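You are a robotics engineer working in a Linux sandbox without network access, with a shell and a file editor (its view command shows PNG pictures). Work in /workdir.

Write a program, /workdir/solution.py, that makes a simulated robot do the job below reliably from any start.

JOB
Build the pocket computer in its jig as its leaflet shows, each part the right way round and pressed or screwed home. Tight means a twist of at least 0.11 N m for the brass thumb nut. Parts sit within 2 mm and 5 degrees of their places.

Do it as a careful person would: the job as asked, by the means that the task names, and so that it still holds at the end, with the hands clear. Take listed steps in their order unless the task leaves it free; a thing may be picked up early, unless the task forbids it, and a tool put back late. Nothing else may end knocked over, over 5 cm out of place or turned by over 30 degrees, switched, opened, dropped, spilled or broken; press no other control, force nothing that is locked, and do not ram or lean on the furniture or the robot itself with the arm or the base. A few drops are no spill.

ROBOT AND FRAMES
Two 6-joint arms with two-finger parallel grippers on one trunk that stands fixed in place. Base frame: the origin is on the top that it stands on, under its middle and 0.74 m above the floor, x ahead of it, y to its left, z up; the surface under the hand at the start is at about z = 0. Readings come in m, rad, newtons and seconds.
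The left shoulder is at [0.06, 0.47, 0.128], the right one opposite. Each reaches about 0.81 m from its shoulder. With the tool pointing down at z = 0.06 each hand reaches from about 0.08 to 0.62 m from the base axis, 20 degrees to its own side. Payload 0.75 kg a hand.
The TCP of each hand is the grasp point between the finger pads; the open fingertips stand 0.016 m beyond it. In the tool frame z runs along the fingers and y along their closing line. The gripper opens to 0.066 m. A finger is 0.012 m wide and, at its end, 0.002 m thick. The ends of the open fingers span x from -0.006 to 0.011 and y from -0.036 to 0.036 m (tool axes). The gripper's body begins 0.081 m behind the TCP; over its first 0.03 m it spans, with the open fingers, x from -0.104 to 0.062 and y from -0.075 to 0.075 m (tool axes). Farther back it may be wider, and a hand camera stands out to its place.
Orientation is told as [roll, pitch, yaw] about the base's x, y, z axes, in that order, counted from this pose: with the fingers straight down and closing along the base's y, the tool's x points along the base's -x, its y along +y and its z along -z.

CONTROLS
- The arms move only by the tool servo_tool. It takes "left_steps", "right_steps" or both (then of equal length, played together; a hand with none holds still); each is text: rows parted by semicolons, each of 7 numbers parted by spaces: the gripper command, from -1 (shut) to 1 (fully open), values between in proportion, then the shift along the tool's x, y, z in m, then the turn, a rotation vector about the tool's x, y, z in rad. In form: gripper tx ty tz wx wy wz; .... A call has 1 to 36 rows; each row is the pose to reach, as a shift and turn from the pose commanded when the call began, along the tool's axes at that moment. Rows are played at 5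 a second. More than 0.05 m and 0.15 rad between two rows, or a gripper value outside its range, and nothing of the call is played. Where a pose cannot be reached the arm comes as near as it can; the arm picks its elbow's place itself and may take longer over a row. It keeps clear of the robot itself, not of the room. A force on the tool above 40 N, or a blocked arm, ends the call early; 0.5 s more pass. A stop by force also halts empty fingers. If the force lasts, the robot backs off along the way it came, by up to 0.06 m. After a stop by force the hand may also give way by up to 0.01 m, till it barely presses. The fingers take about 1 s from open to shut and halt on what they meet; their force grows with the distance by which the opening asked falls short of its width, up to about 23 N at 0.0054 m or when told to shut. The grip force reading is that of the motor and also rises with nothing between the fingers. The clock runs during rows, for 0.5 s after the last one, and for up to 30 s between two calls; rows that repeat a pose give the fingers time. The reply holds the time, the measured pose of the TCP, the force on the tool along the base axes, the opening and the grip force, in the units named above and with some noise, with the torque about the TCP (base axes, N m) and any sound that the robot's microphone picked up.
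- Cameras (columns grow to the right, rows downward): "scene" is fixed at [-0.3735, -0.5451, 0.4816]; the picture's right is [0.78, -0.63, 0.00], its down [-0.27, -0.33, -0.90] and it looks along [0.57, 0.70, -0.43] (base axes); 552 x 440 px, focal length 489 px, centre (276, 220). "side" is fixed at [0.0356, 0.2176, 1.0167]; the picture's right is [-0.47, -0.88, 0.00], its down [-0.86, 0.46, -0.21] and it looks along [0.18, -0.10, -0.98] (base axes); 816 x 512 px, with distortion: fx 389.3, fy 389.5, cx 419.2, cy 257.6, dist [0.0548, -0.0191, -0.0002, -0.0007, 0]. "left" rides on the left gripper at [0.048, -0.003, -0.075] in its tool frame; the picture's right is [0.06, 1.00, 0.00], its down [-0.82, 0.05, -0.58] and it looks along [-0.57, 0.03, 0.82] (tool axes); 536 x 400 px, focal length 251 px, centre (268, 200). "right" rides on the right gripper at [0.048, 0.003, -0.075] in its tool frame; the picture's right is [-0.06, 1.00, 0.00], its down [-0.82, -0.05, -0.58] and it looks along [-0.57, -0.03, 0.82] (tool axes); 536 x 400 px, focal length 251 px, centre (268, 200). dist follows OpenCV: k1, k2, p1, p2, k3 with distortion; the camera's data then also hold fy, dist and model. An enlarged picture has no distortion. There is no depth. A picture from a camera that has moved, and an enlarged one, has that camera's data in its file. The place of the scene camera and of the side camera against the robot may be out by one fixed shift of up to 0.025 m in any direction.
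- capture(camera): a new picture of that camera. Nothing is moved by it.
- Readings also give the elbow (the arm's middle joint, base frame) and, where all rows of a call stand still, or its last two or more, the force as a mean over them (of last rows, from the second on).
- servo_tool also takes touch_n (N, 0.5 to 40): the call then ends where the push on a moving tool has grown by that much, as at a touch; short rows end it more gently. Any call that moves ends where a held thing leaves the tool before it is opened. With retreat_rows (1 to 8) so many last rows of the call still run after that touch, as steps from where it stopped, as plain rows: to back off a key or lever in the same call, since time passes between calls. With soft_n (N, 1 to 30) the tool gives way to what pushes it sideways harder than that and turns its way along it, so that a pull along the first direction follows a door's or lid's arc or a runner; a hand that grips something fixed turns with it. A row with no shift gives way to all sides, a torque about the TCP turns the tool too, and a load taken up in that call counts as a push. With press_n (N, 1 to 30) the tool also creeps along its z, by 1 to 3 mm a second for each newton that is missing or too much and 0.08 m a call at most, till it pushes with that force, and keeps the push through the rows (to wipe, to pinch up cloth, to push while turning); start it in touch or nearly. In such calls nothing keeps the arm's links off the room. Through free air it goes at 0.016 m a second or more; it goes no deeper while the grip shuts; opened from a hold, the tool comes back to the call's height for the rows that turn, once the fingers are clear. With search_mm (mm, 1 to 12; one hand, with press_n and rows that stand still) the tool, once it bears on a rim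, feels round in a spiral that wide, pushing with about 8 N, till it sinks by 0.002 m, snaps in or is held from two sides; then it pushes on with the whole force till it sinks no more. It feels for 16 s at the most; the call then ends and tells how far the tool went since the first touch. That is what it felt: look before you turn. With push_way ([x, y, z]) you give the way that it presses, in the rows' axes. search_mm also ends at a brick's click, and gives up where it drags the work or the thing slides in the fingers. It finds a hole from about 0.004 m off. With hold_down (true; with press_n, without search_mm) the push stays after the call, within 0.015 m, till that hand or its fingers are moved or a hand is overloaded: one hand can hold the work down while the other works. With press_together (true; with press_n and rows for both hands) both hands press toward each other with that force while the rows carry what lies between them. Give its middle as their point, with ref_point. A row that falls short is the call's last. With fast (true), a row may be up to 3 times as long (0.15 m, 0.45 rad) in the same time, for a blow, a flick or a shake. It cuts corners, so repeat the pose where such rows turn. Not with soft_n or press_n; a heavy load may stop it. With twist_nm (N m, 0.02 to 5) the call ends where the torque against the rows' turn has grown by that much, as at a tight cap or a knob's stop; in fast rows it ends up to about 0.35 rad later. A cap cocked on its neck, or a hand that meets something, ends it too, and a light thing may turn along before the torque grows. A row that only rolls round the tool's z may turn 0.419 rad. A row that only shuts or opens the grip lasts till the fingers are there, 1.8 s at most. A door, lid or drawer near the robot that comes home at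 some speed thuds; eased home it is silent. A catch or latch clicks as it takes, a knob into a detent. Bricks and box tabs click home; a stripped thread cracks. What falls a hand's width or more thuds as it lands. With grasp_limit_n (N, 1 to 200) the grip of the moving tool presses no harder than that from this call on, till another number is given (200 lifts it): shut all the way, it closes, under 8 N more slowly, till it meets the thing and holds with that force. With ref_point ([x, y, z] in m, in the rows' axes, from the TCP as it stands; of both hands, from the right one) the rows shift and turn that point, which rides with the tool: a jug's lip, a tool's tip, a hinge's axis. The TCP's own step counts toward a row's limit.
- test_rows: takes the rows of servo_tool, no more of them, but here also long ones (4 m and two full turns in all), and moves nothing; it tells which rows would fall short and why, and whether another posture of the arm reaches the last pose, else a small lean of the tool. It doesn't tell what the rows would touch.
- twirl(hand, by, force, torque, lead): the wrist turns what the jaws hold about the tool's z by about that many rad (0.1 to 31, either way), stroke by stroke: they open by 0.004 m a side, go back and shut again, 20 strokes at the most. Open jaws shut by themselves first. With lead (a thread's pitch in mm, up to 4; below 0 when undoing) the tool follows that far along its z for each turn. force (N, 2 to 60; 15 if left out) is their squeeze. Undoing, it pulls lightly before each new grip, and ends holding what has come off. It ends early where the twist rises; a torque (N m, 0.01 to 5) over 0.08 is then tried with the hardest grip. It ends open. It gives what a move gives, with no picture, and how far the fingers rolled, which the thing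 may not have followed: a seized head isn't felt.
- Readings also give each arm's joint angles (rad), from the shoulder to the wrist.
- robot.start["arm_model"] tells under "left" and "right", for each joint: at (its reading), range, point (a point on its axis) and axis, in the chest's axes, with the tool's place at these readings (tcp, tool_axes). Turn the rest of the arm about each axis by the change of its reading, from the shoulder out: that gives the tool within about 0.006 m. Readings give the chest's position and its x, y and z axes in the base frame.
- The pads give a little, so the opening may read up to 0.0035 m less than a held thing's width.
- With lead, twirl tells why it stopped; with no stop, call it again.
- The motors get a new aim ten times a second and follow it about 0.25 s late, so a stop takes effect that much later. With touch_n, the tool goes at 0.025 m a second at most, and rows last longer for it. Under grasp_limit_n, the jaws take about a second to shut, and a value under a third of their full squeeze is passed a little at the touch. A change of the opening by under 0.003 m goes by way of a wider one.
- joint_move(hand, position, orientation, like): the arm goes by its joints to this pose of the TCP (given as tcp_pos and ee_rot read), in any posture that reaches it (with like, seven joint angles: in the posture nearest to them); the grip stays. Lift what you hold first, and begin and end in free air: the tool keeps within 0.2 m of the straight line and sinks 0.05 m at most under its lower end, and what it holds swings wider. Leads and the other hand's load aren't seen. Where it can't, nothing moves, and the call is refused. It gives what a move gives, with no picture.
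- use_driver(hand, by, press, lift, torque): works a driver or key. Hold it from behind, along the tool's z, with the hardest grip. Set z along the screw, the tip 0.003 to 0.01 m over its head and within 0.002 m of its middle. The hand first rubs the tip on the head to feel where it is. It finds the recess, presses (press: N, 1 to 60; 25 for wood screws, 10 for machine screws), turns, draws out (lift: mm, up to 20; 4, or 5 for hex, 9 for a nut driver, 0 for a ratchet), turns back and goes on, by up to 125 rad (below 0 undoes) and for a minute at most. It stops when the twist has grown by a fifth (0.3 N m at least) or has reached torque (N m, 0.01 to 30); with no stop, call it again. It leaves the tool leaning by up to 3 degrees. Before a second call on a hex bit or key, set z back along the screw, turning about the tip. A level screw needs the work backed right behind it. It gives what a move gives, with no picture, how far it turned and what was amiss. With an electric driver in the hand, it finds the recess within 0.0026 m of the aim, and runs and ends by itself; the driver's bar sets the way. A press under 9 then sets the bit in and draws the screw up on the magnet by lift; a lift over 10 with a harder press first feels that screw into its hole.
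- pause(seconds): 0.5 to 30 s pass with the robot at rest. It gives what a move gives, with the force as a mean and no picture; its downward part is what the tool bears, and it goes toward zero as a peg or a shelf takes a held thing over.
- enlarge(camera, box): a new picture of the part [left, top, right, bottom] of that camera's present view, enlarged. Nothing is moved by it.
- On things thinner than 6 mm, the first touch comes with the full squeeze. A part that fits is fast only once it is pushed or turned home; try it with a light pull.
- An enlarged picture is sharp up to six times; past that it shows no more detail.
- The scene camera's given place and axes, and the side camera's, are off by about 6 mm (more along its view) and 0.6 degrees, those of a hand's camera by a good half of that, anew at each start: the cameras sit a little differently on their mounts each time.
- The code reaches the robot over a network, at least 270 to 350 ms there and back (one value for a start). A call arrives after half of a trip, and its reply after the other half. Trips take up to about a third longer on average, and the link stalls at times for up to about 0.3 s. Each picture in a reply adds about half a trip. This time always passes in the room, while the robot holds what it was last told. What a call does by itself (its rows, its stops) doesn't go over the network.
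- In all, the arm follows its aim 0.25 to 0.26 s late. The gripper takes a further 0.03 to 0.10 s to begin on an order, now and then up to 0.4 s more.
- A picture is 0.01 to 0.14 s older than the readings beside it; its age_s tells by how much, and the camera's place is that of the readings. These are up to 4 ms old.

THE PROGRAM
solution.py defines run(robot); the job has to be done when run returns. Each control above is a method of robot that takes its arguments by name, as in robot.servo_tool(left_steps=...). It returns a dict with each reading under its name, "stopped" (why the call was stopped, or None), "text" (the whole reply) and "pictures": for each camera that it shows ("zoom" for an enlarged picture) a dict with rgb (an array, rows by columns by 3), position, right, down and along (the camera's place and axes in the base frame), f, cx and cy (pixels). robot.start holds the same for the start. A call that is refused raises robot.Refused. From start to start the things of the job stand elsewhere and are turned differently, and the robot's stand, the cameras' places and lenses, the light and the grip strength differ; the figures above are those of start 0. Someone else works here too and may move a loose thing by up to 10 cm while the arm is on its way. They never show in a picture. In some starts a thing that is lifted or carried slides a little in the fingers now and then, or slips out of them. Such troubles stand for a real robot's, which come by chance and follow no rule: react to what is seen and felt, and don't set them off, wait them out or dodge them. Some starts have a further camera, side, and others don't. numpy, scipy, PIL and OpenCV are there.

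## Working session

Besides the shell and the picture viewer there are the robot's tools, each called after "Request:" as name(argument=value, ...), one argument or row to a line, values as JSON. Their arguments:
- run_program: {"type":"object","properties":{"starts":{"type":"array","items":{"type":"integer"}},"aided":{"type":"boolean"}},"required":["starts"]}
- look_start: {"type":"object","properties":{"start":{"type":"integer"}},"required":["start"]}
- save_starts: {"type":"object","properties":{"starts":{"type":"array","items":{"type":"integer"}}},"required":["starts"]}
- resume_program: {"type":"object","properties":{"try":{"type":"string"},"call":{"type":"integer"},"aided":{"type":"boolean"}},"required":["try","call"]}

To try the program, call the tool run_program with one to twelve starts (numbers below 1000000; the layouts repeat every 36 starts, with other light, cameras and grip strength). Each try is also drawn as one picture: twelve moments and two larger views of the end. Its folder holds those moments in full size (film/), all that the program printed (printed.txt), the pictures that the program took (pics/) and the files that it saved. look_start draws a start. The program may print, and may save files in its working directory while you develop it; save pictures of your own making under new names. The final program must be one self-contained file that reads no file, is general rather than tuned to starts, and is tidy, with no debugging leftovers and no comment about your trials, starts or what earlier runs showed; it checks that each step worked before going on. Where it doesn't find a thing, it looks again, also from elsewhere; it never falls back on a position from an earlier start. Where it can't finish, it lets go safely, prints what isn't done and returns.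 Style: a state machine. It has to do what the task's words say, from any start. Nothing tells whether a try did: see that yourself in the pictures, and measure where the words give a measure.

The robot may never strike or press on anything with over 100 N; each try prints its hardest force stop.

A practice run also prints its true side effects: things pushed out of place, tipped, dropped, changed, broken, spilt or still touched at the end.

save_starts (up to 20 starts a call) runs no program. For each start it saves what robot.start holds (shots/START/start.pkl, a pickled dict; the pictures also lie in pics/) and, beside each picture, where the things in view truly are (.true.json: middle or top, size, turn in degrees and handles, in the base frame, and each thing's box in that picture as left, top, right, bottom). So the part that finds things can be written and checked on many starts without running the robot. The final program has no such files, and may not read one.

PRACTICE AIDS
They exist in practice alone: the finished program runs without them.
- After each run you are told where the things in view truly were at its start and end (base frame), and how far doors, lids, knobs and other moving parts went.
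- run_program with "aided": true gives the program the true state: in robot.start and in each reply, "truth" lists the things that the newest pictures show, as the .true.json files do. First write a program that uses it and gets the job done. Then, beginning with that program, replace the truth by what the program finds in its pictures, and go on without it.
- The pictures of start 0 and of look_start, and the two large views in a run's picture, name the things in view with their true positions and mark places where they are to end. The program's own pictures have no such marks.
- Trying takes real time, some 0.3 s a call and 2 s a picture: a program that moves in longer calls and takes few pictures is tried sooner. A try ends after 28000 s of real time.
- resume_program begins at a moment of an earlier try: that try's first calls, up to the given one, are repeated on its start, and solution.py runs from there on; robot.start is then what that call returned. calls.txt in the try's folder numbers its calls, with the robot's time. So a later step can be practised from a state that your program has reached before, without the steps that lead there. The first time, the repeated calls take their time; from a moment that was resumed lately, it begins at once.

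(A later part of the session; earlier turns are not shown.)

```bash
cd /workdir; cat dev/handling.py
```

```text
from planner import *

# ---------------------------------------------------------------------------- taking and placing

AIMS = np.array([(0, 0), (0, 0), (0, 1), (0, -1), (1, 0), (-1, 0),
                 (0, 0), (1, 1.5), (-1, -1.5), (-1, 1.5), (1, -1.5)]) * MM      # round a seat, one for each attempt
PRESS_FORCES = (7, 10, 14, 18, 23, 28)
STROKE = 2.7            # the wrist runs a nut down from minus this angle to plus this angle
HARD_STROKE = 1.0       # hard fingers that slip much further roll off the nut and drag the work
LIGHT_STROKES, HARD_STROKES, TEST_STROKES = 8, 5, 3
DEEP_IN_PADS = 0.003    # where along the tool's x a nut is gripped hard, so that it cannot roll out
LIGHT_GRIP, HARDEST_GRIP = 5, 200       # N
SEATED_TWIST, TIGHT_TWIST = 0.08, 0.11  # N m; the first tells that a nut is down, before the fingers begin to slip


class Handler(Planner):
    """Handles one part at a time, as its planned move says."""

    def __init__(self, robot):
        super().__init__(robot)
        self.part, self.move, self.arm = None, None, self.arms[0]
        self.in_hand, self.as_gripped = None, None      # the held part's pose in the tool's frame, now and at first
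        self.jig_surveyed, self.jig_rehearsed = None, None
        self.level, self.askew = None, False            # the height at which it lies; whether it tipped in the grip
        self.doubts = []

    # -- short moves

    def go(self, tool, pace=1.0):
        """Moves the tool along a short, straight way."""
        arm = self.arm
        arm.commanded()
        way = pose_step(inv(arm.tool()) @ tool)
        if norm(way[:3]) < 0.008 and norm(way[3:]) < 5 * DEG:
            waypoints = [arm.trim(tool)]
        else:
            count = 1 + int(norm(way[:3]) / 0.025)
            waypoints = [arm.reach(arm.tool() @ step_pose(way * (k + 1) / count)) for k in range(count)]
        if any(posture is None for posture in waypoints):
            raise Blocked(f"a place is out of the {arm.hand} arm's reach")
        arm.glide(waypoints, pace)

    def rise(self, height):
        """Lifts the fingertips to a height."""
        missing = height - self.arm.tip()[2]
        if missing > 0.003:
            self.go(raised(self.arm.tool(), missing))

    def withdraw(self):
        """Takes the loosened fingers up and out of the work, and opens them."""
        self.rise(self.arm.tip()[2] + 0.012)
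        self.arm.ask_opening(OPEN)
        self.rise(max(CARRY_HEIGHT + 0.01, self.arm.tip()[2] + 0.005))

    def bear_down(self, tool, force):
        """Pushes down, keeping to the plumb line through a pose. Gives how far the fingertips sank."""
        arm = self.arm
        before = arm.tip()[2]
        arm.push(arm.trim(raised(tool, before - apply(tool, FINGERTIP)[2])), force)
        note("push", force, offset(tool, arm.tool()), arm)
        return before - arm.tip()[2]

    def lower(self, tool):
        """Lets the hand down towards a pose in short steps, until something stops it or a catch snaps."""
        stalls = 0
        for _ in range(16):
            stalls = stalls + 1 if self.bear_down(tool, 4 + 3 * stalls) < 0.7 * MM else 0
            if stalls == 2 or self.arm.clicked or self.arm.tip()[2] < apply(tool, FINGERTIP)[2] - 0.006:
                break

    # -- taking

    def follow(self, shift_mm, turn_deg):
        """Looks at the loose part, which must be near where it was last seen."""
        part, view = self.part, self.arm.look()
        doubt = part.doubt + camera_doubt(inv(view.place) @ part.place, shift_mm, turn_deg)
        if self.level is not None:
            scale = np.array([1, 1, min(1.0, 0.4 * MM / math.sqrt(doubt[2, 2])), 1, 1, 1])
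            part.place, doubt = raised(part.place, self.level - part.place[2, 3]), doubt * np.outer(scale, scale)
        found = self.examine(view, part, part.place, doubt)
        note("follow", part.name, found, offset(part.place, view.place @ found.place), view, part)
        if found.score < 0.52 or found.facing < -0.3:
            raise Setback(f"the {part.name} is not where it was")
        self.adopt(view, part, found)

    def approach(self):
        """Brings the open fingers round the part, looking at it again on the way."""
        arm, part, hold = self.arm, self.part, self.move.hold
        part.place, part.doubt, arm.clicked = self.move.source, part.play, False
        self.level, self.askew = self.resting_level(part), False
        grounded = hold.grounded and self.level == 0
        arm.ask_opening(OPEN)
        self.travel(arm, arm.reach(raised(part.place @ hold.tool, CARRY_HEIGHT + 0.005 - part.place[2, 3] / 2)))
        self.follow(1, 0.2)
        arm.ask_opening(hold.opening)
        self.go(raised(part.place @ hold.tool, part.shape.high[2] + 0.006))
        self.follow(0.5, 0.2)
        for attempt in range(4):
            self.go(raised(part.place @ hold.tool, 0.003 * grounded), 1.0 if attempt else 0.5)
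            if grounded:
                self.feel_bench()
            self.follow((0.3, 0.3, 0.1), 0.1)
            miss = offset(part.place @ hold.tool, arm.tool())
            note("take miss", miss)
            if (abs(miss) < (1.3 + 20 * part.pattern.radius, 2, 1.2, 2, 2, 2.5)).all():
                break

    def feel_bench(self):
        """Sets the fingertips on the bench, which tells the part's height better than a picture does."""
        arm, part = self.arm, self.part
        tool = part.place @ self.move.hold.tool
        self.lower(tool)
        arm.relax()
        error = arm.tip()[2] - apply(tool, FINGERTIP)[2]
        note("felt", error / MM, arm.tip()[2] / MM)
        if abs(error) > 0.0045:
            raise Setback(f"the fingers did not come down beside the {part.name}")
        self.level, part.doubt = part.place[2, 3] + error, spread((1.5, 1.5, 0.1), (0.3, 0.3, 1))

    def grip(self):
        arm, part = self.arm, self.part
        before = inv(arm.tool()) @ part.place
        arm.squeeze(HARDEST_GRIP)
        note("closed", arm.opening / MM)
        if not self.holding():
            raise Setback(f"the fingers did not close on the {part.name}")
        view, tilt = self.look_at_load(before), self.wobble()
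        found = self.examine(view, part, arm.tool() @ before, spread((1.2, 1.2, 0.4), (tilt, tilt, 2)))
        note("gripped", part.name, found, offset(arm.tool() @ before, view.place @ found.place), view, part)
        self.in_hand = self.as_gripped = arm.mount() @ found.place if found.score > 0.5 else before
        part.place = None

    def holding(self):
        return -0.004 < self.arm.opening - self.move.hold.width < 0.0015

    def wobble(self):
        """By how many degrees the part may tilt in the fingers; on a small one that cannot be seen."""
        return 0.5 if self.part.small else 2.0

    def look_at_load(self, in_hand):
        """A picture of the held part. A small one gets a close-up, in which its size tells its distance."""
        view = self.arm.look()
        if self.part.small:
            self.arm.enlarge(view, apply(in_hand, self.part.shape.corners))
        return view

    def held_place(self):
        return self.arm.tool() @ self.in_hand

    def watch_load(self):
        """Looks how the part sits in the fingers, where it may have slid. Gives the picture."""
        arm, part = self.arm, self.part
        if not self.holding():
            raise Setback(f"the {part.name} slipped out of the fingers")
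        view, tilt = self.look_at_load(self.in_hand), self.wobble()
        prior, pivot = arm.tool() @ self.as_gripped, pose(None, -FINGERTIP) @ self.as_gripped
        found, moved = (self.examine(view, part, prior, camera_doubt(pivot, *doubt))
                        for doubt in (((1.0, 0.3, 1.0), (tilt, tilt, 0.5)), (2.5, 2.5 * tilt)))
        note("held", part.name, moved, found, offset(prior, view.place @ found.place), view, part)
        if moved.support > found.support + 0.15 and moved.score > 0.5:
            note("MOVED", offset(prior, view.place @ moved.place))
            self.in_hand = self.as_gripped = arm.mount() @ moved.place
        elif found.score > 0.45:
            self.in_hand = arm.mount() @ found.place
        tipped = (self.move.hold.tool @ self.in_hand)[2, 2] < math.cos(7 * DEG)
        self.askew |= tipped or max(found.score, moved.score) < 0.45
        return view

    def draw_out(self):
        """Slides the held part out from under the foot plate of an arm, if it lies so near."""
        outline = apply(self.held_place(), self.part.shape.corners)[:, :2].astype(np.float32)
        for arm in self.arms:
            foot = arm.chain.points[0, :2]
            missing = 0.125 + cv2.pointPolygonTest(cv2.convexHull(outline), foot.tolist(), True)
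            if missing > 0.003:
                away = outline.mean(0) - foot
                self.go(flat_pose(*away * missing / norm(away), 0.001) @ self.arm.tool(), 0.3)

    def carry(self, place):
        """Lifts the part and takes it over a place."""
        arm = self.arm
        if self.held_place()[2, 3] < 0.01:
            self.draw_out()
        self.rise(arm.tip()[2] + CARRY_HEIGHT - self.held_place()[2, 3])
        self.watch_load()
        height = CARRY_HEIGHT + 0.4 * self.part.pattern.radius * self.askew
        self.rise(arm.tip()[2] + height - self.held_place()[2, 3])
        goal = arm.reach(raised(place, height - place[2, 3]) @ inv(self.in_hand))
        self.travel(arm, goal, apply(self.in_hand, self.part.shape.corners))

    def let_go(self):
        self.arm.relax()
        self.part.place, self.in_hand = self.held_place(), None
        self.arm.set_opening(self.move.hold.opening - 0.003)
        self.withdraw()

    def set_down(self, spot):
        self.carry(spot)
        self.watch_load()
        self.go(raised(spot, 0.006) @ inv(self.in_hand), 0.5)
        self.lower(spot @ inv(self.in_hand))
        self.let_go()

    # -- building in

    def rehearse(self):
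        """Looks at the seat with an empty hand, from the posture in which the part will hide much of it."""
        arm, part = self.arm, self.part
        seat = self.seat_of(part)
        arm.ask_opening(OPEN)
        self.travel(arm, arm.reach(raised(seat @ self.move.hold.tool, CARRY_HEIGHT + 0.005 - seat[2, 3] / 2)))
        view = arm.look()
        loose = [(part.shape, part.place)]
        self.jig_rehearsed = self.sight_assembly(view, self.jig_surveyed, 1.2, 0.4, loose)
        if self.jig_rehearsed is None:
            raise Setback("the work does not look as it should")
        self.jig.place = self.jig_rehearsed
        self.sight_base(view, self.jig.place, part.base)

    def watch_work(self):
        """Looks at the held part and the work together. Gives the part's pose as seen from its seat."""
        view = self.watch_load()
        if self.askew and not (self.part.fastening == THREAD and self.entered(self.held_place())):
            raise Setback(f"the {self.part.name} has tipped in the fingers")
        seen = self.sight_assembly(view, self.jig_rehearsed, 0.4, 0.15, [(self.part.shape, self.held_place())])
        self.jig.place = self.jig_rehearsed if seen is None else seen
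        note("misfit", offset(self.seat_of(self.part), self.held_place()))
        return inv(self.seat_of(self.part)) @ self.held_place()

    def over_seat(self, aim, height=0.0):
        return self.seat_of(self.part) @ flat_pose(*aim, height) @ inv(self.in_hand)

    def entered(self, place):
        """Whether the part, at a place, has found its way into its seat."""
        part = self.part
        misfit = inv(self.seat_of(part)) @ place
        twist = abs((yaw_of(misfit) + part.period / 2) % part.period - part.period / 2)
        level = part.fastening == THREAD or (misfit[0, 0] if part.spin == 3 else misfit[2, 2]) > math.cos(5 * DEG)
        square = twist < 3 * DEG or part.spin == 5
        return norm(misfit[:2, 3]) < 0.003 and misfit[2, 3] < part.entry and square and level

    def bring(self):
        """Carries the part to just over its seat."""
        part = self.part
        self.carry(self.seat_of(part) @ flat_pose(0, part.aside))
        self.watch_work()
        self.go(self.over_seat((0, part.aside), part.rim + 0.004))
        self.watch_work()

    def align(self, aim):
        """Brings the part over a point near its seat, as well as the soft joints let it."""
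        part = self.part
        for attempt in range(7):
            misfit = inv(self.seat_of(part)) @ self.held_place()
            over = misfit[2, 3] - part.rim
            self.go(self.over_seat(aim, part.rim + (over if 0.002 < over < 0.0045 else 0.003)))
            astray = apply(self.watch_work(), part.shape.corners) - part.shape.corners
            if norm(astray[:, :2] - aim, axis=1).max() < (0.7 + 0.08 * attempt) * MM + 0.003 * part.pattern.radius:
                break

    def press(self, tool, most):
        """Bears down harder and harder, until a catch snaps."""
        for force in PRESS_FORCES:
            for _ in range(3):
                if self.arm.clicked or force > most:
                    return
                if self.bear_down(tool, force) < 0.7 * MM:
                    break

    def seat(self, aim):
        """Lowers the part and presses it if it has a catch. False if it is not down in its seat."""
        arm, part = self.arm, self.part
        self.lower(self.over_seat(aim))
        if arm.clicked:
            return True
        misfit = self.watch_work()
        if part.fastening != SNAP:
            return self.entered(self.held_place())
        if misfit[2, 3] >= part.entry:
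            return False
        self.press(self.over_seat(aim), part.force)
        return arm.clicked or (self.watch_work()[2, 3] < part.snug and self.entered(self.held_place()))

    def insert(self):
        """Puts the held part into its seat; where it lands on the rim, it is lifted and aimed anew."""
        if not self.entered(self.held_place()):
            self.bring()
        elif self.seat(AIMS[0]):
            return
        drift = np.zeros(2)     # of the hand on its way down
        for aim in AIMS:
            self.align(aim - drift)
            if self.seat(aim - drift):
                return
            landed = (inv(self.seat_of(self.part)) @ self.held_place())[:2, 3]
            drift = np.clip(drift + 0.6 * (landed - aim), -0.002, 0.002)
            note("PECK failed", aim / MM, drift / MM)
            self.rise(self.arm.tip()[2] + 0.004)
        raise Setback(f"the {self.part.name} does not go into its seat")

    def hover(self, over):
        """Brings the hand to a pose in the jig's frame, looking at the work on the way."""
        self.travel(self.arm, self.arm.reach(raised(self.jig.place @ over, 0.037)))
        for _ in range(6):
            self.resight(1.0, 0.3)
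            miss = offset(self.jig.place @ over, self.arm.tool())
            note("hover miss", miss)
            if norm(miss[:2]) < 1.2 and abs(miss[2]) < 4:
                break
            self.go(self.jig.place @ over)

    def press_home(self, part):
        """Presses on a part in its seat with the fingertips. False if no catch was heard to shut."""
        options = [(self.reach_cost(arm, hold, self.seat_of(part)) + 0.5 * (arm is not self.arm), arm, hold)
                   for arm in self.arms for hold in part.presses]
        _, arm, hold = min(options, key=lambda option: option[0])
        self.arm = arm
        arm.ask_opening(hold.width)
        self.hover(raised(part.home() @ hold.tool, 0.008))
        tool, arm.clicked = self.seat_of(part) @ hold.tool, False
        self.lower(tool)
        self.press(tool, part.force + 4)
        arm.relax()
        self.withdraw()
        return arm.clicked

    def resight(self, shift_mm, turn_deg):
        """Looks at the work, with the part that was let go in its seat. Gives the picture."""
        view = self.arm.look()
        load = [(self.part.shape, self.seat_of(self.part))]
        seen = self.sight_assembly(view, self.jig.place, shift_mm, turn_deg, load)
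        self.jig.place = self.jig.place if seen is None else seen
        return view

    def inspect(self):
        """Looks at the part that was let go, and counts it as built in if it sits in its seat."""
        part, view = self.part, self.resight(1.0, 0.3)
        seat = self.seat_of(part)
        found = self.examine(view, part, seat, spread((1.5, 1.5, 1), (self.wobble(), self.wobble(), 2)))
        miss = offset(seat, view.place @ found.place)
        note("INSPECT", part.name, found, miss, self.open_catches(), view, part)
        down = miss[2] < (1.2 if part.fastening == THREAD else 2.2)
        if found.score > 0.5 and found.facing > -0.3 and down and norm(miss[:2]) < 1.8 and norm(miss[3:]) < 4:
            part.built_in = part.home() @ flat_pose(*miss[:2] * MM, 0, miss[5] * DEG)
        elif part.fastening == SNAP and self.open_catches() <= 0:
            part.built_in = part.home()
        else:
            raise Setback(f"the {part.name} does not sit in its seat")
        part.place = None
        self.rebuild()

    def open_catches(self):
        """How many catches should have been heard to shut during this step, and were not."""
        return (self.part.fastening == SNAP) - sum(arm.catches for arm in self.arms)

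    # -- thumb nuts

    def straddle_nut(self, tolerance, pivot=0.0):
        """Sets the fingers upright round the nut, with their tips clear of the frame."""
        arm, seat = self.arm, self.seat_of(self.part)
        arm.commanded()
        for attempt in range(10):
            tool = upright(*seat[:2, 3], seat[2, 3] + 0.0042 + FINGERTIP[2], yaw_of(arm.tool()) - math.pi)
            tool = tool @ flat_pose(-pivot, 0)
            miss = apply(arm.tool(), FINGERTIP * UP) - apply(tool, FINGERTIP * UP)
            note("straddle", miss / MM)
            if max(norm(miss[:2]), abs(miss[2]) / 1.5) < tolerance + 0.12 * MM * attempt:
                return
            if norm(miss[:2]) > 0.0035 + DEEP_IN_PADS / 2:
                self.rise(seat[2, 3] + 0.015)
                tool = raised(tool, 0.011)
            self.go(tool)
        raise Setback("the fingers cannot be set round the nut")

    def loosen_fingers(self):
        if self.arm.command is not None:
            self.arm.relax()
        self.arm.set_opening(self.move.hold.opening)

    def regrip(self, force, pivot):
        """Lets go of the nut, turns the wrist back and grips it again."""
        self.loosen_fingers()
        self.straddle_nut(1.6 * MM)
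        self.arm.roll(-STROKE)
        self.resight(0.7, 0.2)
        self.straddle_nut(0.8 * MM, pivot)
        self.arm.squeeze(force)
        if not self.holding():
            raise Setback("the fingers did not close on the nut")

    def run_down(self):
        """Turns the nut with a light grip, which slips harmlessly once the nut is down."""
        for _ in range(LIGHT_STROKES):
            self.regrip(LIGHT_GRIP, 0.0)
            try:
                self.arm.roll(STROKE)
            except Setback:
                note("stroke stopped", False, self.arm.clockwise * self.arm.posture[5], self.arm)
                self.arm.set_opening(self.move.hold.opening)
            note("stroke", False, self.arm)

    def wrench(self, twist):
        """Turns the nut a little with the hardest grip. True if so much twist was felt and then overcome."""
        arm = self.arm
        self.regrip(HARDEST_GRIP, DEEP_IN_PADS)
        start = arm.posture[5]
        try:
            arm.swivel(HARD_STROKE, DEEP_IN_PADS, twist_nm=twist)
        except Setback as stop:
            note("stroke stopped", twist, abs(arm.posture[5] - start) / DEG, arm, stop)
            rest = HARD_STROKE - abs(arm.posture[5] - start)
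            felt = "torque" in str(stop) and self.holding() and self.follow_through(np.clip(rest, 0.15, 0.55))
            arm.set_opening(self.move.hold.opening)
            return felt
        note("stroke", twist, arm)
        return False

    def follow_through(self, angle):
        """Turns on to the full twist that the fingers can give. False if they lose the nut."""
        try:
            self.arm.swivel(angle, DEEP_IN_PADS)
        except Setback:
            return False
        return self.holding()

    def tighten(self):
        """Gives the nut the full twist twice. False if it is not felt to resist."""
        felt = 0
        for _ in range(HARD_STROKES):
            felt += self.wrench(SEATED_TWIST)
            if felt == 2:
                break
        return felt == 2

    def screw(self):
        """Runs the nut down, tightens it and tests that it withstands the twist that is asked for."""
        part = self.part
        part.place = self.seat_of(part)
        self.arm.ask_opening(self.move.hold.opening)
        self.hover(raised(part.home() @ self.move.hold.tool, 0.02))
        for _ in range(2):
            self.run_down()
            if self.tighten():
                break
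        if not any(self.wrench(TIGHT_TWIST) for _ in range(TEST_STROKES)):
            self.doubts.append(f"a {part.name} slips in the fingers before a twist of {TIGHT_TWIST} N m is felt")
        self.loosen_fingers()
        self.withdraw()
```

```bash
cd /workdir; cat dev/planner.py
```

```text
from seeing import *

# ---------------------------------------------------------------------------- choosing hand and hold

CARRY_HEIGHT = 0.06
RELAY_COST = 2.5


class Move:
    """One hand's way of taking a part to its seat or, as a relay, to a spot on the bench."""

    def __init__(self, arm, hold, source, target, cost, relay=False):
        self.arm, self.hold, self.source, self.target, self.cost, self.relay = arm, hold, source, target, cost, relay


def affordable(options):
    """The options whose first item, the cost, is finite; the cheapest first."""
    return sorted((option for option in options if option[0] < math.inf), key=lambda option: option[0])


def finger_points(opening):
    """Points on the outside of both fingers, in the tool's frame."""
    return np.array([(x, side * (opening / MM / 2 + y), 16 - h) for side in SIDES for h in (0, 4, 8, 14, 20, 28, 40)
                     for x in (-1.3 - 0.35 * h, 3.7, 8.7 + 0.19 * h) for y in (0, 1.7 + 0.465 * h)]) * MM


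class Planner(Lookout):

    def reach_cost(self, arm, hold, place):
        """How awkward it is for an arm to hold a part at a place and to lift it from there."""
        tool = place @ hold.tool
        posture = arm.solve(tool)
        above = None if posture is None else arm.solve(raised(tool, CARRY_HEIGHT + 0.015 - place[2, 3]))
        if above is None or max(abs(posture[5]), abs(above[5])) > 2.9:
            return math.inf
        room = min(self.clearance(arm, each, hold.opening) for each in (posture, above))
        if room < -0.004:
            return math.inf
        return (max(0.02 - room, 0) / 0.008) ** 2 + (max(0.8 - above[ELBOW], 0) / 0.25) ** 2

    def crowd_cost(self, part, hold, place):
        """How near the open fingers come to the part's neighbours."""
        points = apply(place @ hold.tool, finger_points(hold.opening))
        gap = min(shape.distance(apply(inv(at), points), 0.005) for shape, at in self.bodies(part))
        return ((0.005 - gap) / 0.002) ** 2

    def take_cost(self, arm, part, hold, place):
        cost = self.reach_cost(arm, hold, place)
        return cost + self.crowd_cost(part, hold, place) if cost < math.inf else cost

    def seat_of(self, part):
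        return self.jig.place @ part.home()

    def takes(self, part, arm, hold, place):
        """The cheapest way of taking a part that lies at a place with a hold: its cost and the part's pose."""
        return min(((self.take_cost(arm, part, hold, place @ twist), place @ twist) for twist in part.turns()),
                   key=lambda option: option[0])

    def on_stud(self, part):
        misfit = inv(self.seat_of(part)) @ part.place
        return part.fastening == THREAD and norm(misfit[:2, 3]) < 0.007 and misfit[2, 3] > -0.01

    def plan(self, part, views):
        """The next move of a part: to its seat, or else to a free spot from which it can go there."""
        seat = self.seat_of(part)
        endings = affordable((hold.cost + self.reach_cost(arm, hold, seat), arm, hold)
                             for arm in self.arms for hold in part.holds if part.fastening != THREAD or not hold.tilt)
        if not endings:
            raise Setback(f"no hand can reach the seat of the {part.name}")
        if self.on_stud(part):
            _, arm, hold = min(endings, key=lambda option: option[0] - option[1].solve(seat @ option[2].tool)[ELBOW])
            return Move(arm, hold, seat, seat, 0.0)
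        best = Move(None, None, None, None, math.inf)
        for cost, arm, hold in endings:
            if cost < best.cost:
                take, source = self.takes(part, arm, hold, part.place)
                if cost + take < best.cost:
                    best = Move(arm, hold, source, seat, cost + take)
        if best.cost > RELAY_COST + endings[0][0]:
            best = self.plan_relay(part, endings, views, best)
        if best.arm is None:
            raise Setback(f"no hand can take the {part.name}")
        return best

    def plan_relay(self, part, endings, views, best):
        options = ((self.takes(part, arm, hold, part.place), arm, hold)
                   for arm in self.arms for hold in part.holds + part.spares)
        starts = affordable((cost + 0.3 * hold.cost + (hold in part.spares), arm, hold, source)
                            for (cost, source), arm, hold in options)[:6]
        if not starts:
            return best
        floor = RELAY_COST + starts[0][0] + endings[0][0]
        for spot_cost, spot in self.free_spots(part, views, starts[0][1], endings[0][1]):
            if floor + spot_cost > best.cost - 0.2:
                break
            first = min(((cost + self.take_cost(arm, part, hold, spot), arm, hold, source)
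                         for cost, arm, hold, source in starts), key=lambda option: option[0])
            if first[0] < math.inf:
                second = min(cost + self.take_cost(arm, part, hold, spot) for cost, arm, hold in endings[:6])
                total = RELAY_COST + spot_cost + first[0] + second
                if total < best.cost:
                    best = Move(*first[1:], spot, total, relay=True)
        return best

    def free_spots(self, part, views, giver, taker, count=150):
        """Poses on the bench where a part would lie clear of everything, those in easy reach first."""
        cell = 0.004
        x, y = np.meshgrid(*[np.arange(low, high, cell) for low, high in WORK_AREA.T])
        floor = np.dstack([x, y, np.zeros_like(x)])
        bare = np.zeros(x.shape, bool)
        for view in views:
            seen = apply(inv(view.place), floor)
            pixels = view.project(seen)
            shade = shades(sample(view.rgb, pixels))
            bare |= (view.shows(pixels) & (norm(seen, axis=2) < 1.35 * view.place[2, 3]) & (shade[..., 0] > 4.95)
                     & (norm(shade[..., 1:], axis=2) < 0.08))
        bare = bare.astype(np.uint8)
        for shape, place in self.bodies(part):
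            corners = np.rint((apply(place, shape.corners)[:, :2] - WORK_AREA[0]) / cell).astype(np.int32)
            cv2.fillConvexPoly(bare, cv2.convexHull(corners), 0)
        bare[(x < 0.06) & (abs(y) < 0.15)] = 0
        room = cv2.distanceTransform(bare, cv2.DIST_L2, 5) * cell
        footprint = np.array([(a, b, 0) for a in np.linspace(part.shape.low[0], part.shape.high[0], 9)
                              for b in np.linspace(part.shape.low[1], part.shape.high[1], 7)])
        centres = floor[::3, ::3][room[::3, ::3] > 0.015]
        stretch = np.max([norm(centres[:, :2] - arm.chain.points[0, :2], axis=1) for arm in (giver, taker)], 0)
        awkward = ((np.maximum(stretch - 0.52, 0) / 0.06) ** 2
                   + (np.maximum(0.15 - norm(centres, axis=1), 0) / 0.04) ** 2
                   + norm(centres - self.jig.place[:3, 3], axis=1))
        spots = []
        for yaw in np.arange(12) * 30 * DEG:
            points = centres[:, None] + apply(flat_pose(0, 0, 0, yaw), footprint)
            gap = sample(room, (points[..., :2] - WORK_AREA[0]) / cell)[..., 0].min(1)
            cost = (np.maximum(0.025 - gap, 0) / 0.012) ** 2 + awkward
            spots += [(c, flat_pose(*centre, yaw)) for c, centre in zip(cost[gap > 0.007], centres[gap > 0.007])]
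        spots = affordable(spots)
        return [spots[rank] for rank in np.arange(count) ** 2 // 20 + np.arange(count) if rank < len(spots)]
```

```bash
cd /workdir; cat dev/arm.py
```

```text
from models import *
from vision import *

def note(*words): pass  # dev

# ---------------------------------------------------------------------------- arms

JOINTS = [0, 1, 3, 4, 5, 6]
ELBOW = 2               # its angle is small when the arm is stretched, and the hand is then unsteady
OPEN = 0.066
FINGERTIP = np.array([3.7, 0.0, 16.0]) * MM
STIFFNESS = np.array([43, 265, 227, 10, 37, 10.4])      # of the joints, in N m per rad


class Setback(Exception):
    """A step did not go as planned."""


class Blocked(Setback):
    """An arm could not get where it was sent."""


def nearest_rotation(matrix):
    left, _, right = np.linalg.svd(matrix)
    return left @ right


def camera_pose(picture):
    return pose(nearest_rotation(np.c_[picture["right"], picture["down"], picture["along"]]), picture["position"])


def reported_pose(reply, hand):
    rotation = Rotation.from_euler("xyz", reply[hand + "_ee_rot"]).as_matrix()
    return pose(rotation @ TOOL_DOWN, reply[hand + "_tcp_pos"])


class Chain:
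    """The kinematics of one arm, as its motors tell them."""

    def __init__(self, model, chest):
        self.rest, self.limits = np.array(model["at"])[JOINTS], np.array(model["range"])[JOINTS]
        self.points = np.array(model["point"])[JOINTS] + chest
        self.axes = np.array(model["axis"])[JOINTS]
        self.axes /= norm(self.axes, axis=1, keepdims=True)
        self.tool = pose(nearest_rotation(np.transpose(model["tool_axes"])), np.array(model["tcp"]) + chest)

    def forward(self, angles):
        """The tool's pose, and a point and the axis of each joint."""
        rotation, shift, points, axes = np.eye(3), np.zeros(3), [], []
        for point, axis, change in zip(self.points, self.axes, angles - self.rest):
            points.append(rotation @ point + shift)
            axes.append(rotation @ axis)
            rotation = rotation @ turn(axis * change)
            shift = points[-1] - rotation @ point
        return pose(rotation, shift) @ self.tool, np.array(points), np.array(axes)

    def solve(self, target, seed=None):
        """The joint angles for a pose, with the elbow up; None if it is out of reach."""
        if seed is None:
            wrist = apply(target @ inv(self.tool), self.points[4]) - self.points[0]
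            wrist_at_rest = self.points[4] - self.points[0]
            swing = wrap(math.atan2(wrist[1], wrist[0]) - math.atan2(wrist_at_rest[1], wrist_at_rest[0]))
            roll = wrap(yaw_of(target) - yaw_of(self.tool) - swing)
            seed = self.rest + np.r_[swing * np.sign(self.axes[0, 2]), 0, 0, 0, 0, roll * np.sign(self.axes[5, 2])]
        angles = np.array(seed, float)
        for _ in range(20):
            tool, points, axes = self.forward(angles)
            miss = np.r_[target[:3, 3] - tool[:3, 3], turn_vector(target[:3, :3] @ tool[:3, :3].T)]
            if abs(miss).max() < 1e-6:
                return np.r_[angles[:5], wrap(angles[5])]
            jacobian = np.c_[np.cross(axes, tool[:3, 3] - points), axes].T
            change = np.linalg.solve(jacobian.T @ jacobian + 1e-7 * np.eye(6), jacobian.T @ miss)
            angles += change * min(1.0, 0.5 / abs(change).max())
        return None


class Arm:
    """One arm with its camera. Poses are true ones in the base frame; postures are joint readings."""

    def __init__(self, robot, hand):
        self.robot, self.hand, self.side = robot, hand, 1 if hand == "left" else -1
        start = robot.start
        self.chain = Chain(start["arm_model"][hand], np.round(start["chest position"], 3))
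        self.given_mount = inv(reported_pose(start, hand)) @ camera_pose(start["pictures"][hand])
        self.errors = np.zeros(15)      # of the joints' zeros (6), the camera's mount (6) and the arm's foot (3)
        self.slack = np.array([[0, 0, 0, 0, 0, 0], [3.5, 11.5, 9, 2.5, 2, 5]]).T * 1e-3     # bias and friction
        self.slack_covariance = np.array([np.diag([0.3 * band, 0.2 * band]) ** 2 for band in self.slack[:, 1]])
        self.grip, self.command = 1.0, None
        self.clicked, self.catches = False, 0       # whether a catch was heard to shut; how many more shut than opened
        self.clockwise = np.sign(self.chain.axes[5] @ self.chain.tool[:3, 2])
        self.read(start)

    # -- where things are

    def tool(self, posture=None):
        posture = self.posture if posture is None else posture
        return pose(None, self.errors[12:]) @ self.chain.forward(posture + self.errors[:6])[0]

    def tip(self):
        return apply(self.tool(), FINGERTIP)

    def mount(self):
        return step_pose(self.errors[6:12]) @ self.given_mount

    def solve(self, target):
        """The posture that puts the tool at a pose; None if there is no comfortable one."""
        posture = self.reach(target)
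        if posture is None:
            return None
        low = np.maximum(self.chain.limits[:, 0] + 0.06, (-np.inf, -np.inf, 0.55, -1.2, 0.3, -np.inf))
        high = np.minimum(self.chain.limits[:, 1] - 0.06, (np.inf, np.inf, np.inf, 1.2, np.inf, np.inf))
        return posture if (posture > low).all() and (posture < high).all() else None

    def reach(self, target):
        """The posture that puts the tool at a pose, comfortable or not; None if there is none."""
        angles = self.chain.solve(pose(None, -self.errors[12:]) @ target)
        return None if angles is None else angles - self.errors[:6]

    def read(self, reply):
        self.reply = reply  # dev
        self.listen(reply)
        self.opening = reply[self.hand + "_grip_width"]
        self.locate(reported_pose(reply, self.hand), np.array(reply[self.hand + "_joint angles"])[JOINTS])

    def listen(self, reply):
        sounds = str(reply.get("heard"))
        self.clicked |= "snap" in sounds
        self.catches += sounds.count("snap") - sounds.count("pop")
        note("HEARD", sounds) if "heard" in reply else None  # dev

    def locate(self, reported, near):
        posture = self.chain.solve(reported, near)
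        self.posture = near if posture is None else posture

    def look(self):
        reply = self.robot.capture(camera=self.hand)
        self.listen(reply)
        picture = reply["pictures"][self.hand]
        self.locate(camera_pose(picture) @ inv(self.given_mount), self.posture)
        view = View(picture, table_colour(picture["rgb"]))
        view.posture, view.place = self.posture, self.tool() @ self.mount()
        view.fingers = (finger_shape(self.opening), inv(self.mount()))
        return view

    def enlarge(self, view, points):
        """Adds to a picture a close-up of points that are given in the tool's frame."""
        pixels = view.project(apply(inv(self.mount()), points))
        size = view.size * np.clip((np.ptp(pixels, axis=0) / view.size).max(), 1 / 6, 1)
        corner = np.clip((pixels.min(0) + pixels.max(0) - size) / 2, 0, view.size - size)
        reply = self.robot.enlarge(camera=self.hand, box=np.r_[corner, corner + size].astype(int).tolist())
        self.listen(reply)
        view.close_ups.append(View(reply["pictures"]["zoom"], view.white))

    # -- moving

    def bias(self, posture):
        """What the command must be ahead of the posture for the joints to rest there."""
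        _, points, axes = self.chain.forward(posture)
        elbow, wrist = (points[[2, 4]] - points[1]) @ np.cross(axes[1], UP)
        return self.slack[:, 0] - np.array([0, 0.030 * (wrist + elbow), 0.032 * (wrist - elbow), 0, 0, 0])

    def order(self, control, **arguments):
        """Calls one of the robot's controls, which must run to its end."""
        try:
            reply = control(**arguments)
        except self.robot.Refused as refusal:
            self.command = None
            raise Blocked(f"a move of the {self.hand} arm was refused: {refusal}") from refusal
        self.read(reply)
        if reply["stopped"] or "out of reach" in reply["text"]:
            self.command = None
            reason = reply["stopped"] or f"the {self.hand} arm fell short of a pose"
            raise (Setback if "left the tool" in reason else Blocked)(reason)

    def commanded(self):
        """The pose that the arm is told to hold; where that is unknown, it is given a new one in free air."""
        if self.command is None:
            if self.tip()[2] < 0.1:
                with contextlib.suppress(Blocked):
                    self.send([np.r_[UP @ self.tool()[:3, :3] * height, 0, 0, 0] for height in (0.008, 0.016, 0.016)])
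            target = self.chain.forward(self.posture + self.bias(self.posture))[0]
            self.order(self.robot.joint_move, hand=self.hand, position=target[:3, 3].tolist(),
                       orientation=Rotation.from_matrix(target[:3, :3] @ TOOL_DOWN).as_euler("xyz").tolist(),
                       like=np.insert(self.posture, 2, 0).tolist())
            self.command = target
        return self.command

    def send(self, steps, **options):
        """Plays rows that are given from the present command on."""
        rows = ";".join(" ".join(f"{value:.6f}" for value in (self.grip, *step)) for step in steps)
        self.order(self.robot.servo_tool, **{self.hand + "_steps": rows}, **options)
        if self.command is not None:
            self.command = self.command @ step_pose(steps[-1])

    def play(self, commands):
        """Plays commands that are given as joint angles, with rows in between where they lie far apart."""
        poses = [self.commanded()]
        for command in commands:
            way = pose_step(inv(poses[-1]) @ self.chain.forward(command)[0])
            count = 1 + int(max(norm(way[:3]) / 0.048, norm(way[3:]) / 0.145))
            poses += [poses[-1] @ step_pose(way * (k + 1) / count) for k in range(count)]
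        for first in range(1, len(poses), 36):
            back = inv(self.command)
            self.send([pose_step(back @ each) for each in poses[first:first + 36]])

    def ask_opening(self, width):
        self.grip = float(np.clip(2 * width / OPEN - 1, -1, 1))

    def set_opening(self, width, **options):
        self.ask_opening(width)
        self.send(np.zeros((2, 6)), **options)

    def squeeze(self, force):
        self.set_opening(0, grasp_limit_n=force)

    def glide(self, waypoints, pace=1.0):
        """Moves through postures, leading each joint by its friction, and leaves the joints free of strain."""
        self.commanded()
        corners = [self.posture] + list(waypoints)
        path = np.vstack([np.linspace(a, b, 8, endpoint=False) for a, b in zip(corners, corners[1:])] + corners[-1:])
        tools = [self.chain.forward(posture)[0] for posture in path]
        steps = np.array([pose_step(inv(a) @ b) for a, b in zip(tools, tools[1:])])
        effort = np.r_[0, np.cumsum(np.maximum(norm(steps[:, :3], axis=1) / 0.04, norm(steps[:, 3:], axis=1) / 0.13))]
        speeds = [1.0]
        while sum(speeds) * pace < effort[-1]:
            count = len(speeds) + 1
            speeds = [min(1.0, 0.4 * (k + 1), 0.2 * 2.0 ** min(count - 1 - k, 3)) for k in range(count)]
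        marks = np.r_[0, np.cumsum(speeds)] / sum(speeds) * effort[-1]
        postures = np.array([np.interp(marks, effort, column) for column in path.T]).T
        commands, lean = [], np.zeros(6)
        for before, posture in zip(postures, postures[1:]):
            lean = np.where(abs(posture - before) > 1e-5, np.sign(posture - before), lean)
            commands.append(posture + self.bias(posture) + lean * self.slack[:, 1])
        self.play(commands + [commands[-1]] * 2 + [postures[-1] + self.bias(postures[-1])])
        self.learn(postures[-1] - self.posture, lean, abs(postures[-1] - postures[0]))

    def push(self, posture, force):
        """Bears down with a force from a posture. Where the work gives way, the shoulder alone follows it."""
        tool, points, axes = self.chain.forward(posture + self.errors[:6])
        torque = -force * np.cross(axes, apply(tool, FINGERTIP) - points)[:, 2]
        lean = np.sign(posture - self.posture) * (abs(posture - self.posture) > 1e-3)
        lean[1] = np.sign(force)
        self.play([posture + self.bias(posture) + lean * self.slack[:, 1] + torque / STIFFNESS] * 3)

    def relax(self):
        self.push(self.posture, 0)

    def swivel(self, change, pivot=0.0, **options):
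        """Turns the tool clockwise about its z or, slowly, about a line that lies `pivot` along its x."""
        count = 1 + int(abs(change) / (0.145 if pivot else 0.35))
        turns = [change * min(row / count, 1) for row in range(1, count + 3)]
        self.send([(pivot * (1 - math.cos(by)), -pivot * math.sin(by), 0, 0, 0, by) for by in turns], **options)

    def roll(self, angle):
        """Turns the wrist alone, to an angle that counts clockwise from the middle of its range."""
        self.swivel(angle - self.clockwise * self.chain.solve(self.commanded(), self.posture)[5])

    def learn(self, shortfall, lean, travel):
        """Updates each moved joint's bias and friction from how far it fell short."""
        for joint in np.flatnonzero(lean):
            covariance, band = self.slack_covariance[joint], self.slack[joint, 1]
            covariance += np.diag([(0.04 + min(travel[joint], 0.25)) * band, 0.02 * band]) ** 2
            effect = np.array([1.0, lean[joint]])
            noise = (2.5e-3 + min(0.02 * travel[joint], 3e-3)) ** 2
            gain = covariance @ effect / (effect @ covariance @ effect + noise)
            self.slack[joint] += gain * np.clip(shortfall[joint], -0.01, 0.01)
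            self.slack[joint, 1] = max(self.slack[joint, 1], 1e-3)
            covariance -= np.outer(gain, effect @ covariance)

    def trim(self, target, tilt=0.6 * DEG):
        """A posture that brings the fingertips to a pose, sparing waist and elbow if a slight tilt will do."""
        tool, points, axes = self.chain.forward(self.posture + self.errors[:6])
        tip = apply(tool, FINGERTIP)
        miss = np.r_[apply(target, FINGERTIP) - tip - self.errors[12:], turn_vector(target[:3, :3] @ tool[:3, :3].T)]
        jacobian = np.c_[np.cross(axes, tip - points), axes].T
        weight = np.array([1, 1, 1, 0.01, 0.01, 0.05])
        for free in ([1, 3, 4, 5], [0, 1, 3, 4, 5], [1, 2, 3, 4, 5], [0, 1, 2, 3, 4, 5]):
            change = np.zeros(6)
            change[free] = np.linalg.lstsq(jacobian[:, free] * weight[:, None], miss * weight, rcond=None)[0]
            if norm((miss - jacobian @ change)[3:5]) < tilt:
                break
        return self.posture + change * (abs(change) * norm(jacobian[:3], axis=0) + 0.06 * abs(change) > 0.08 * MM)
```

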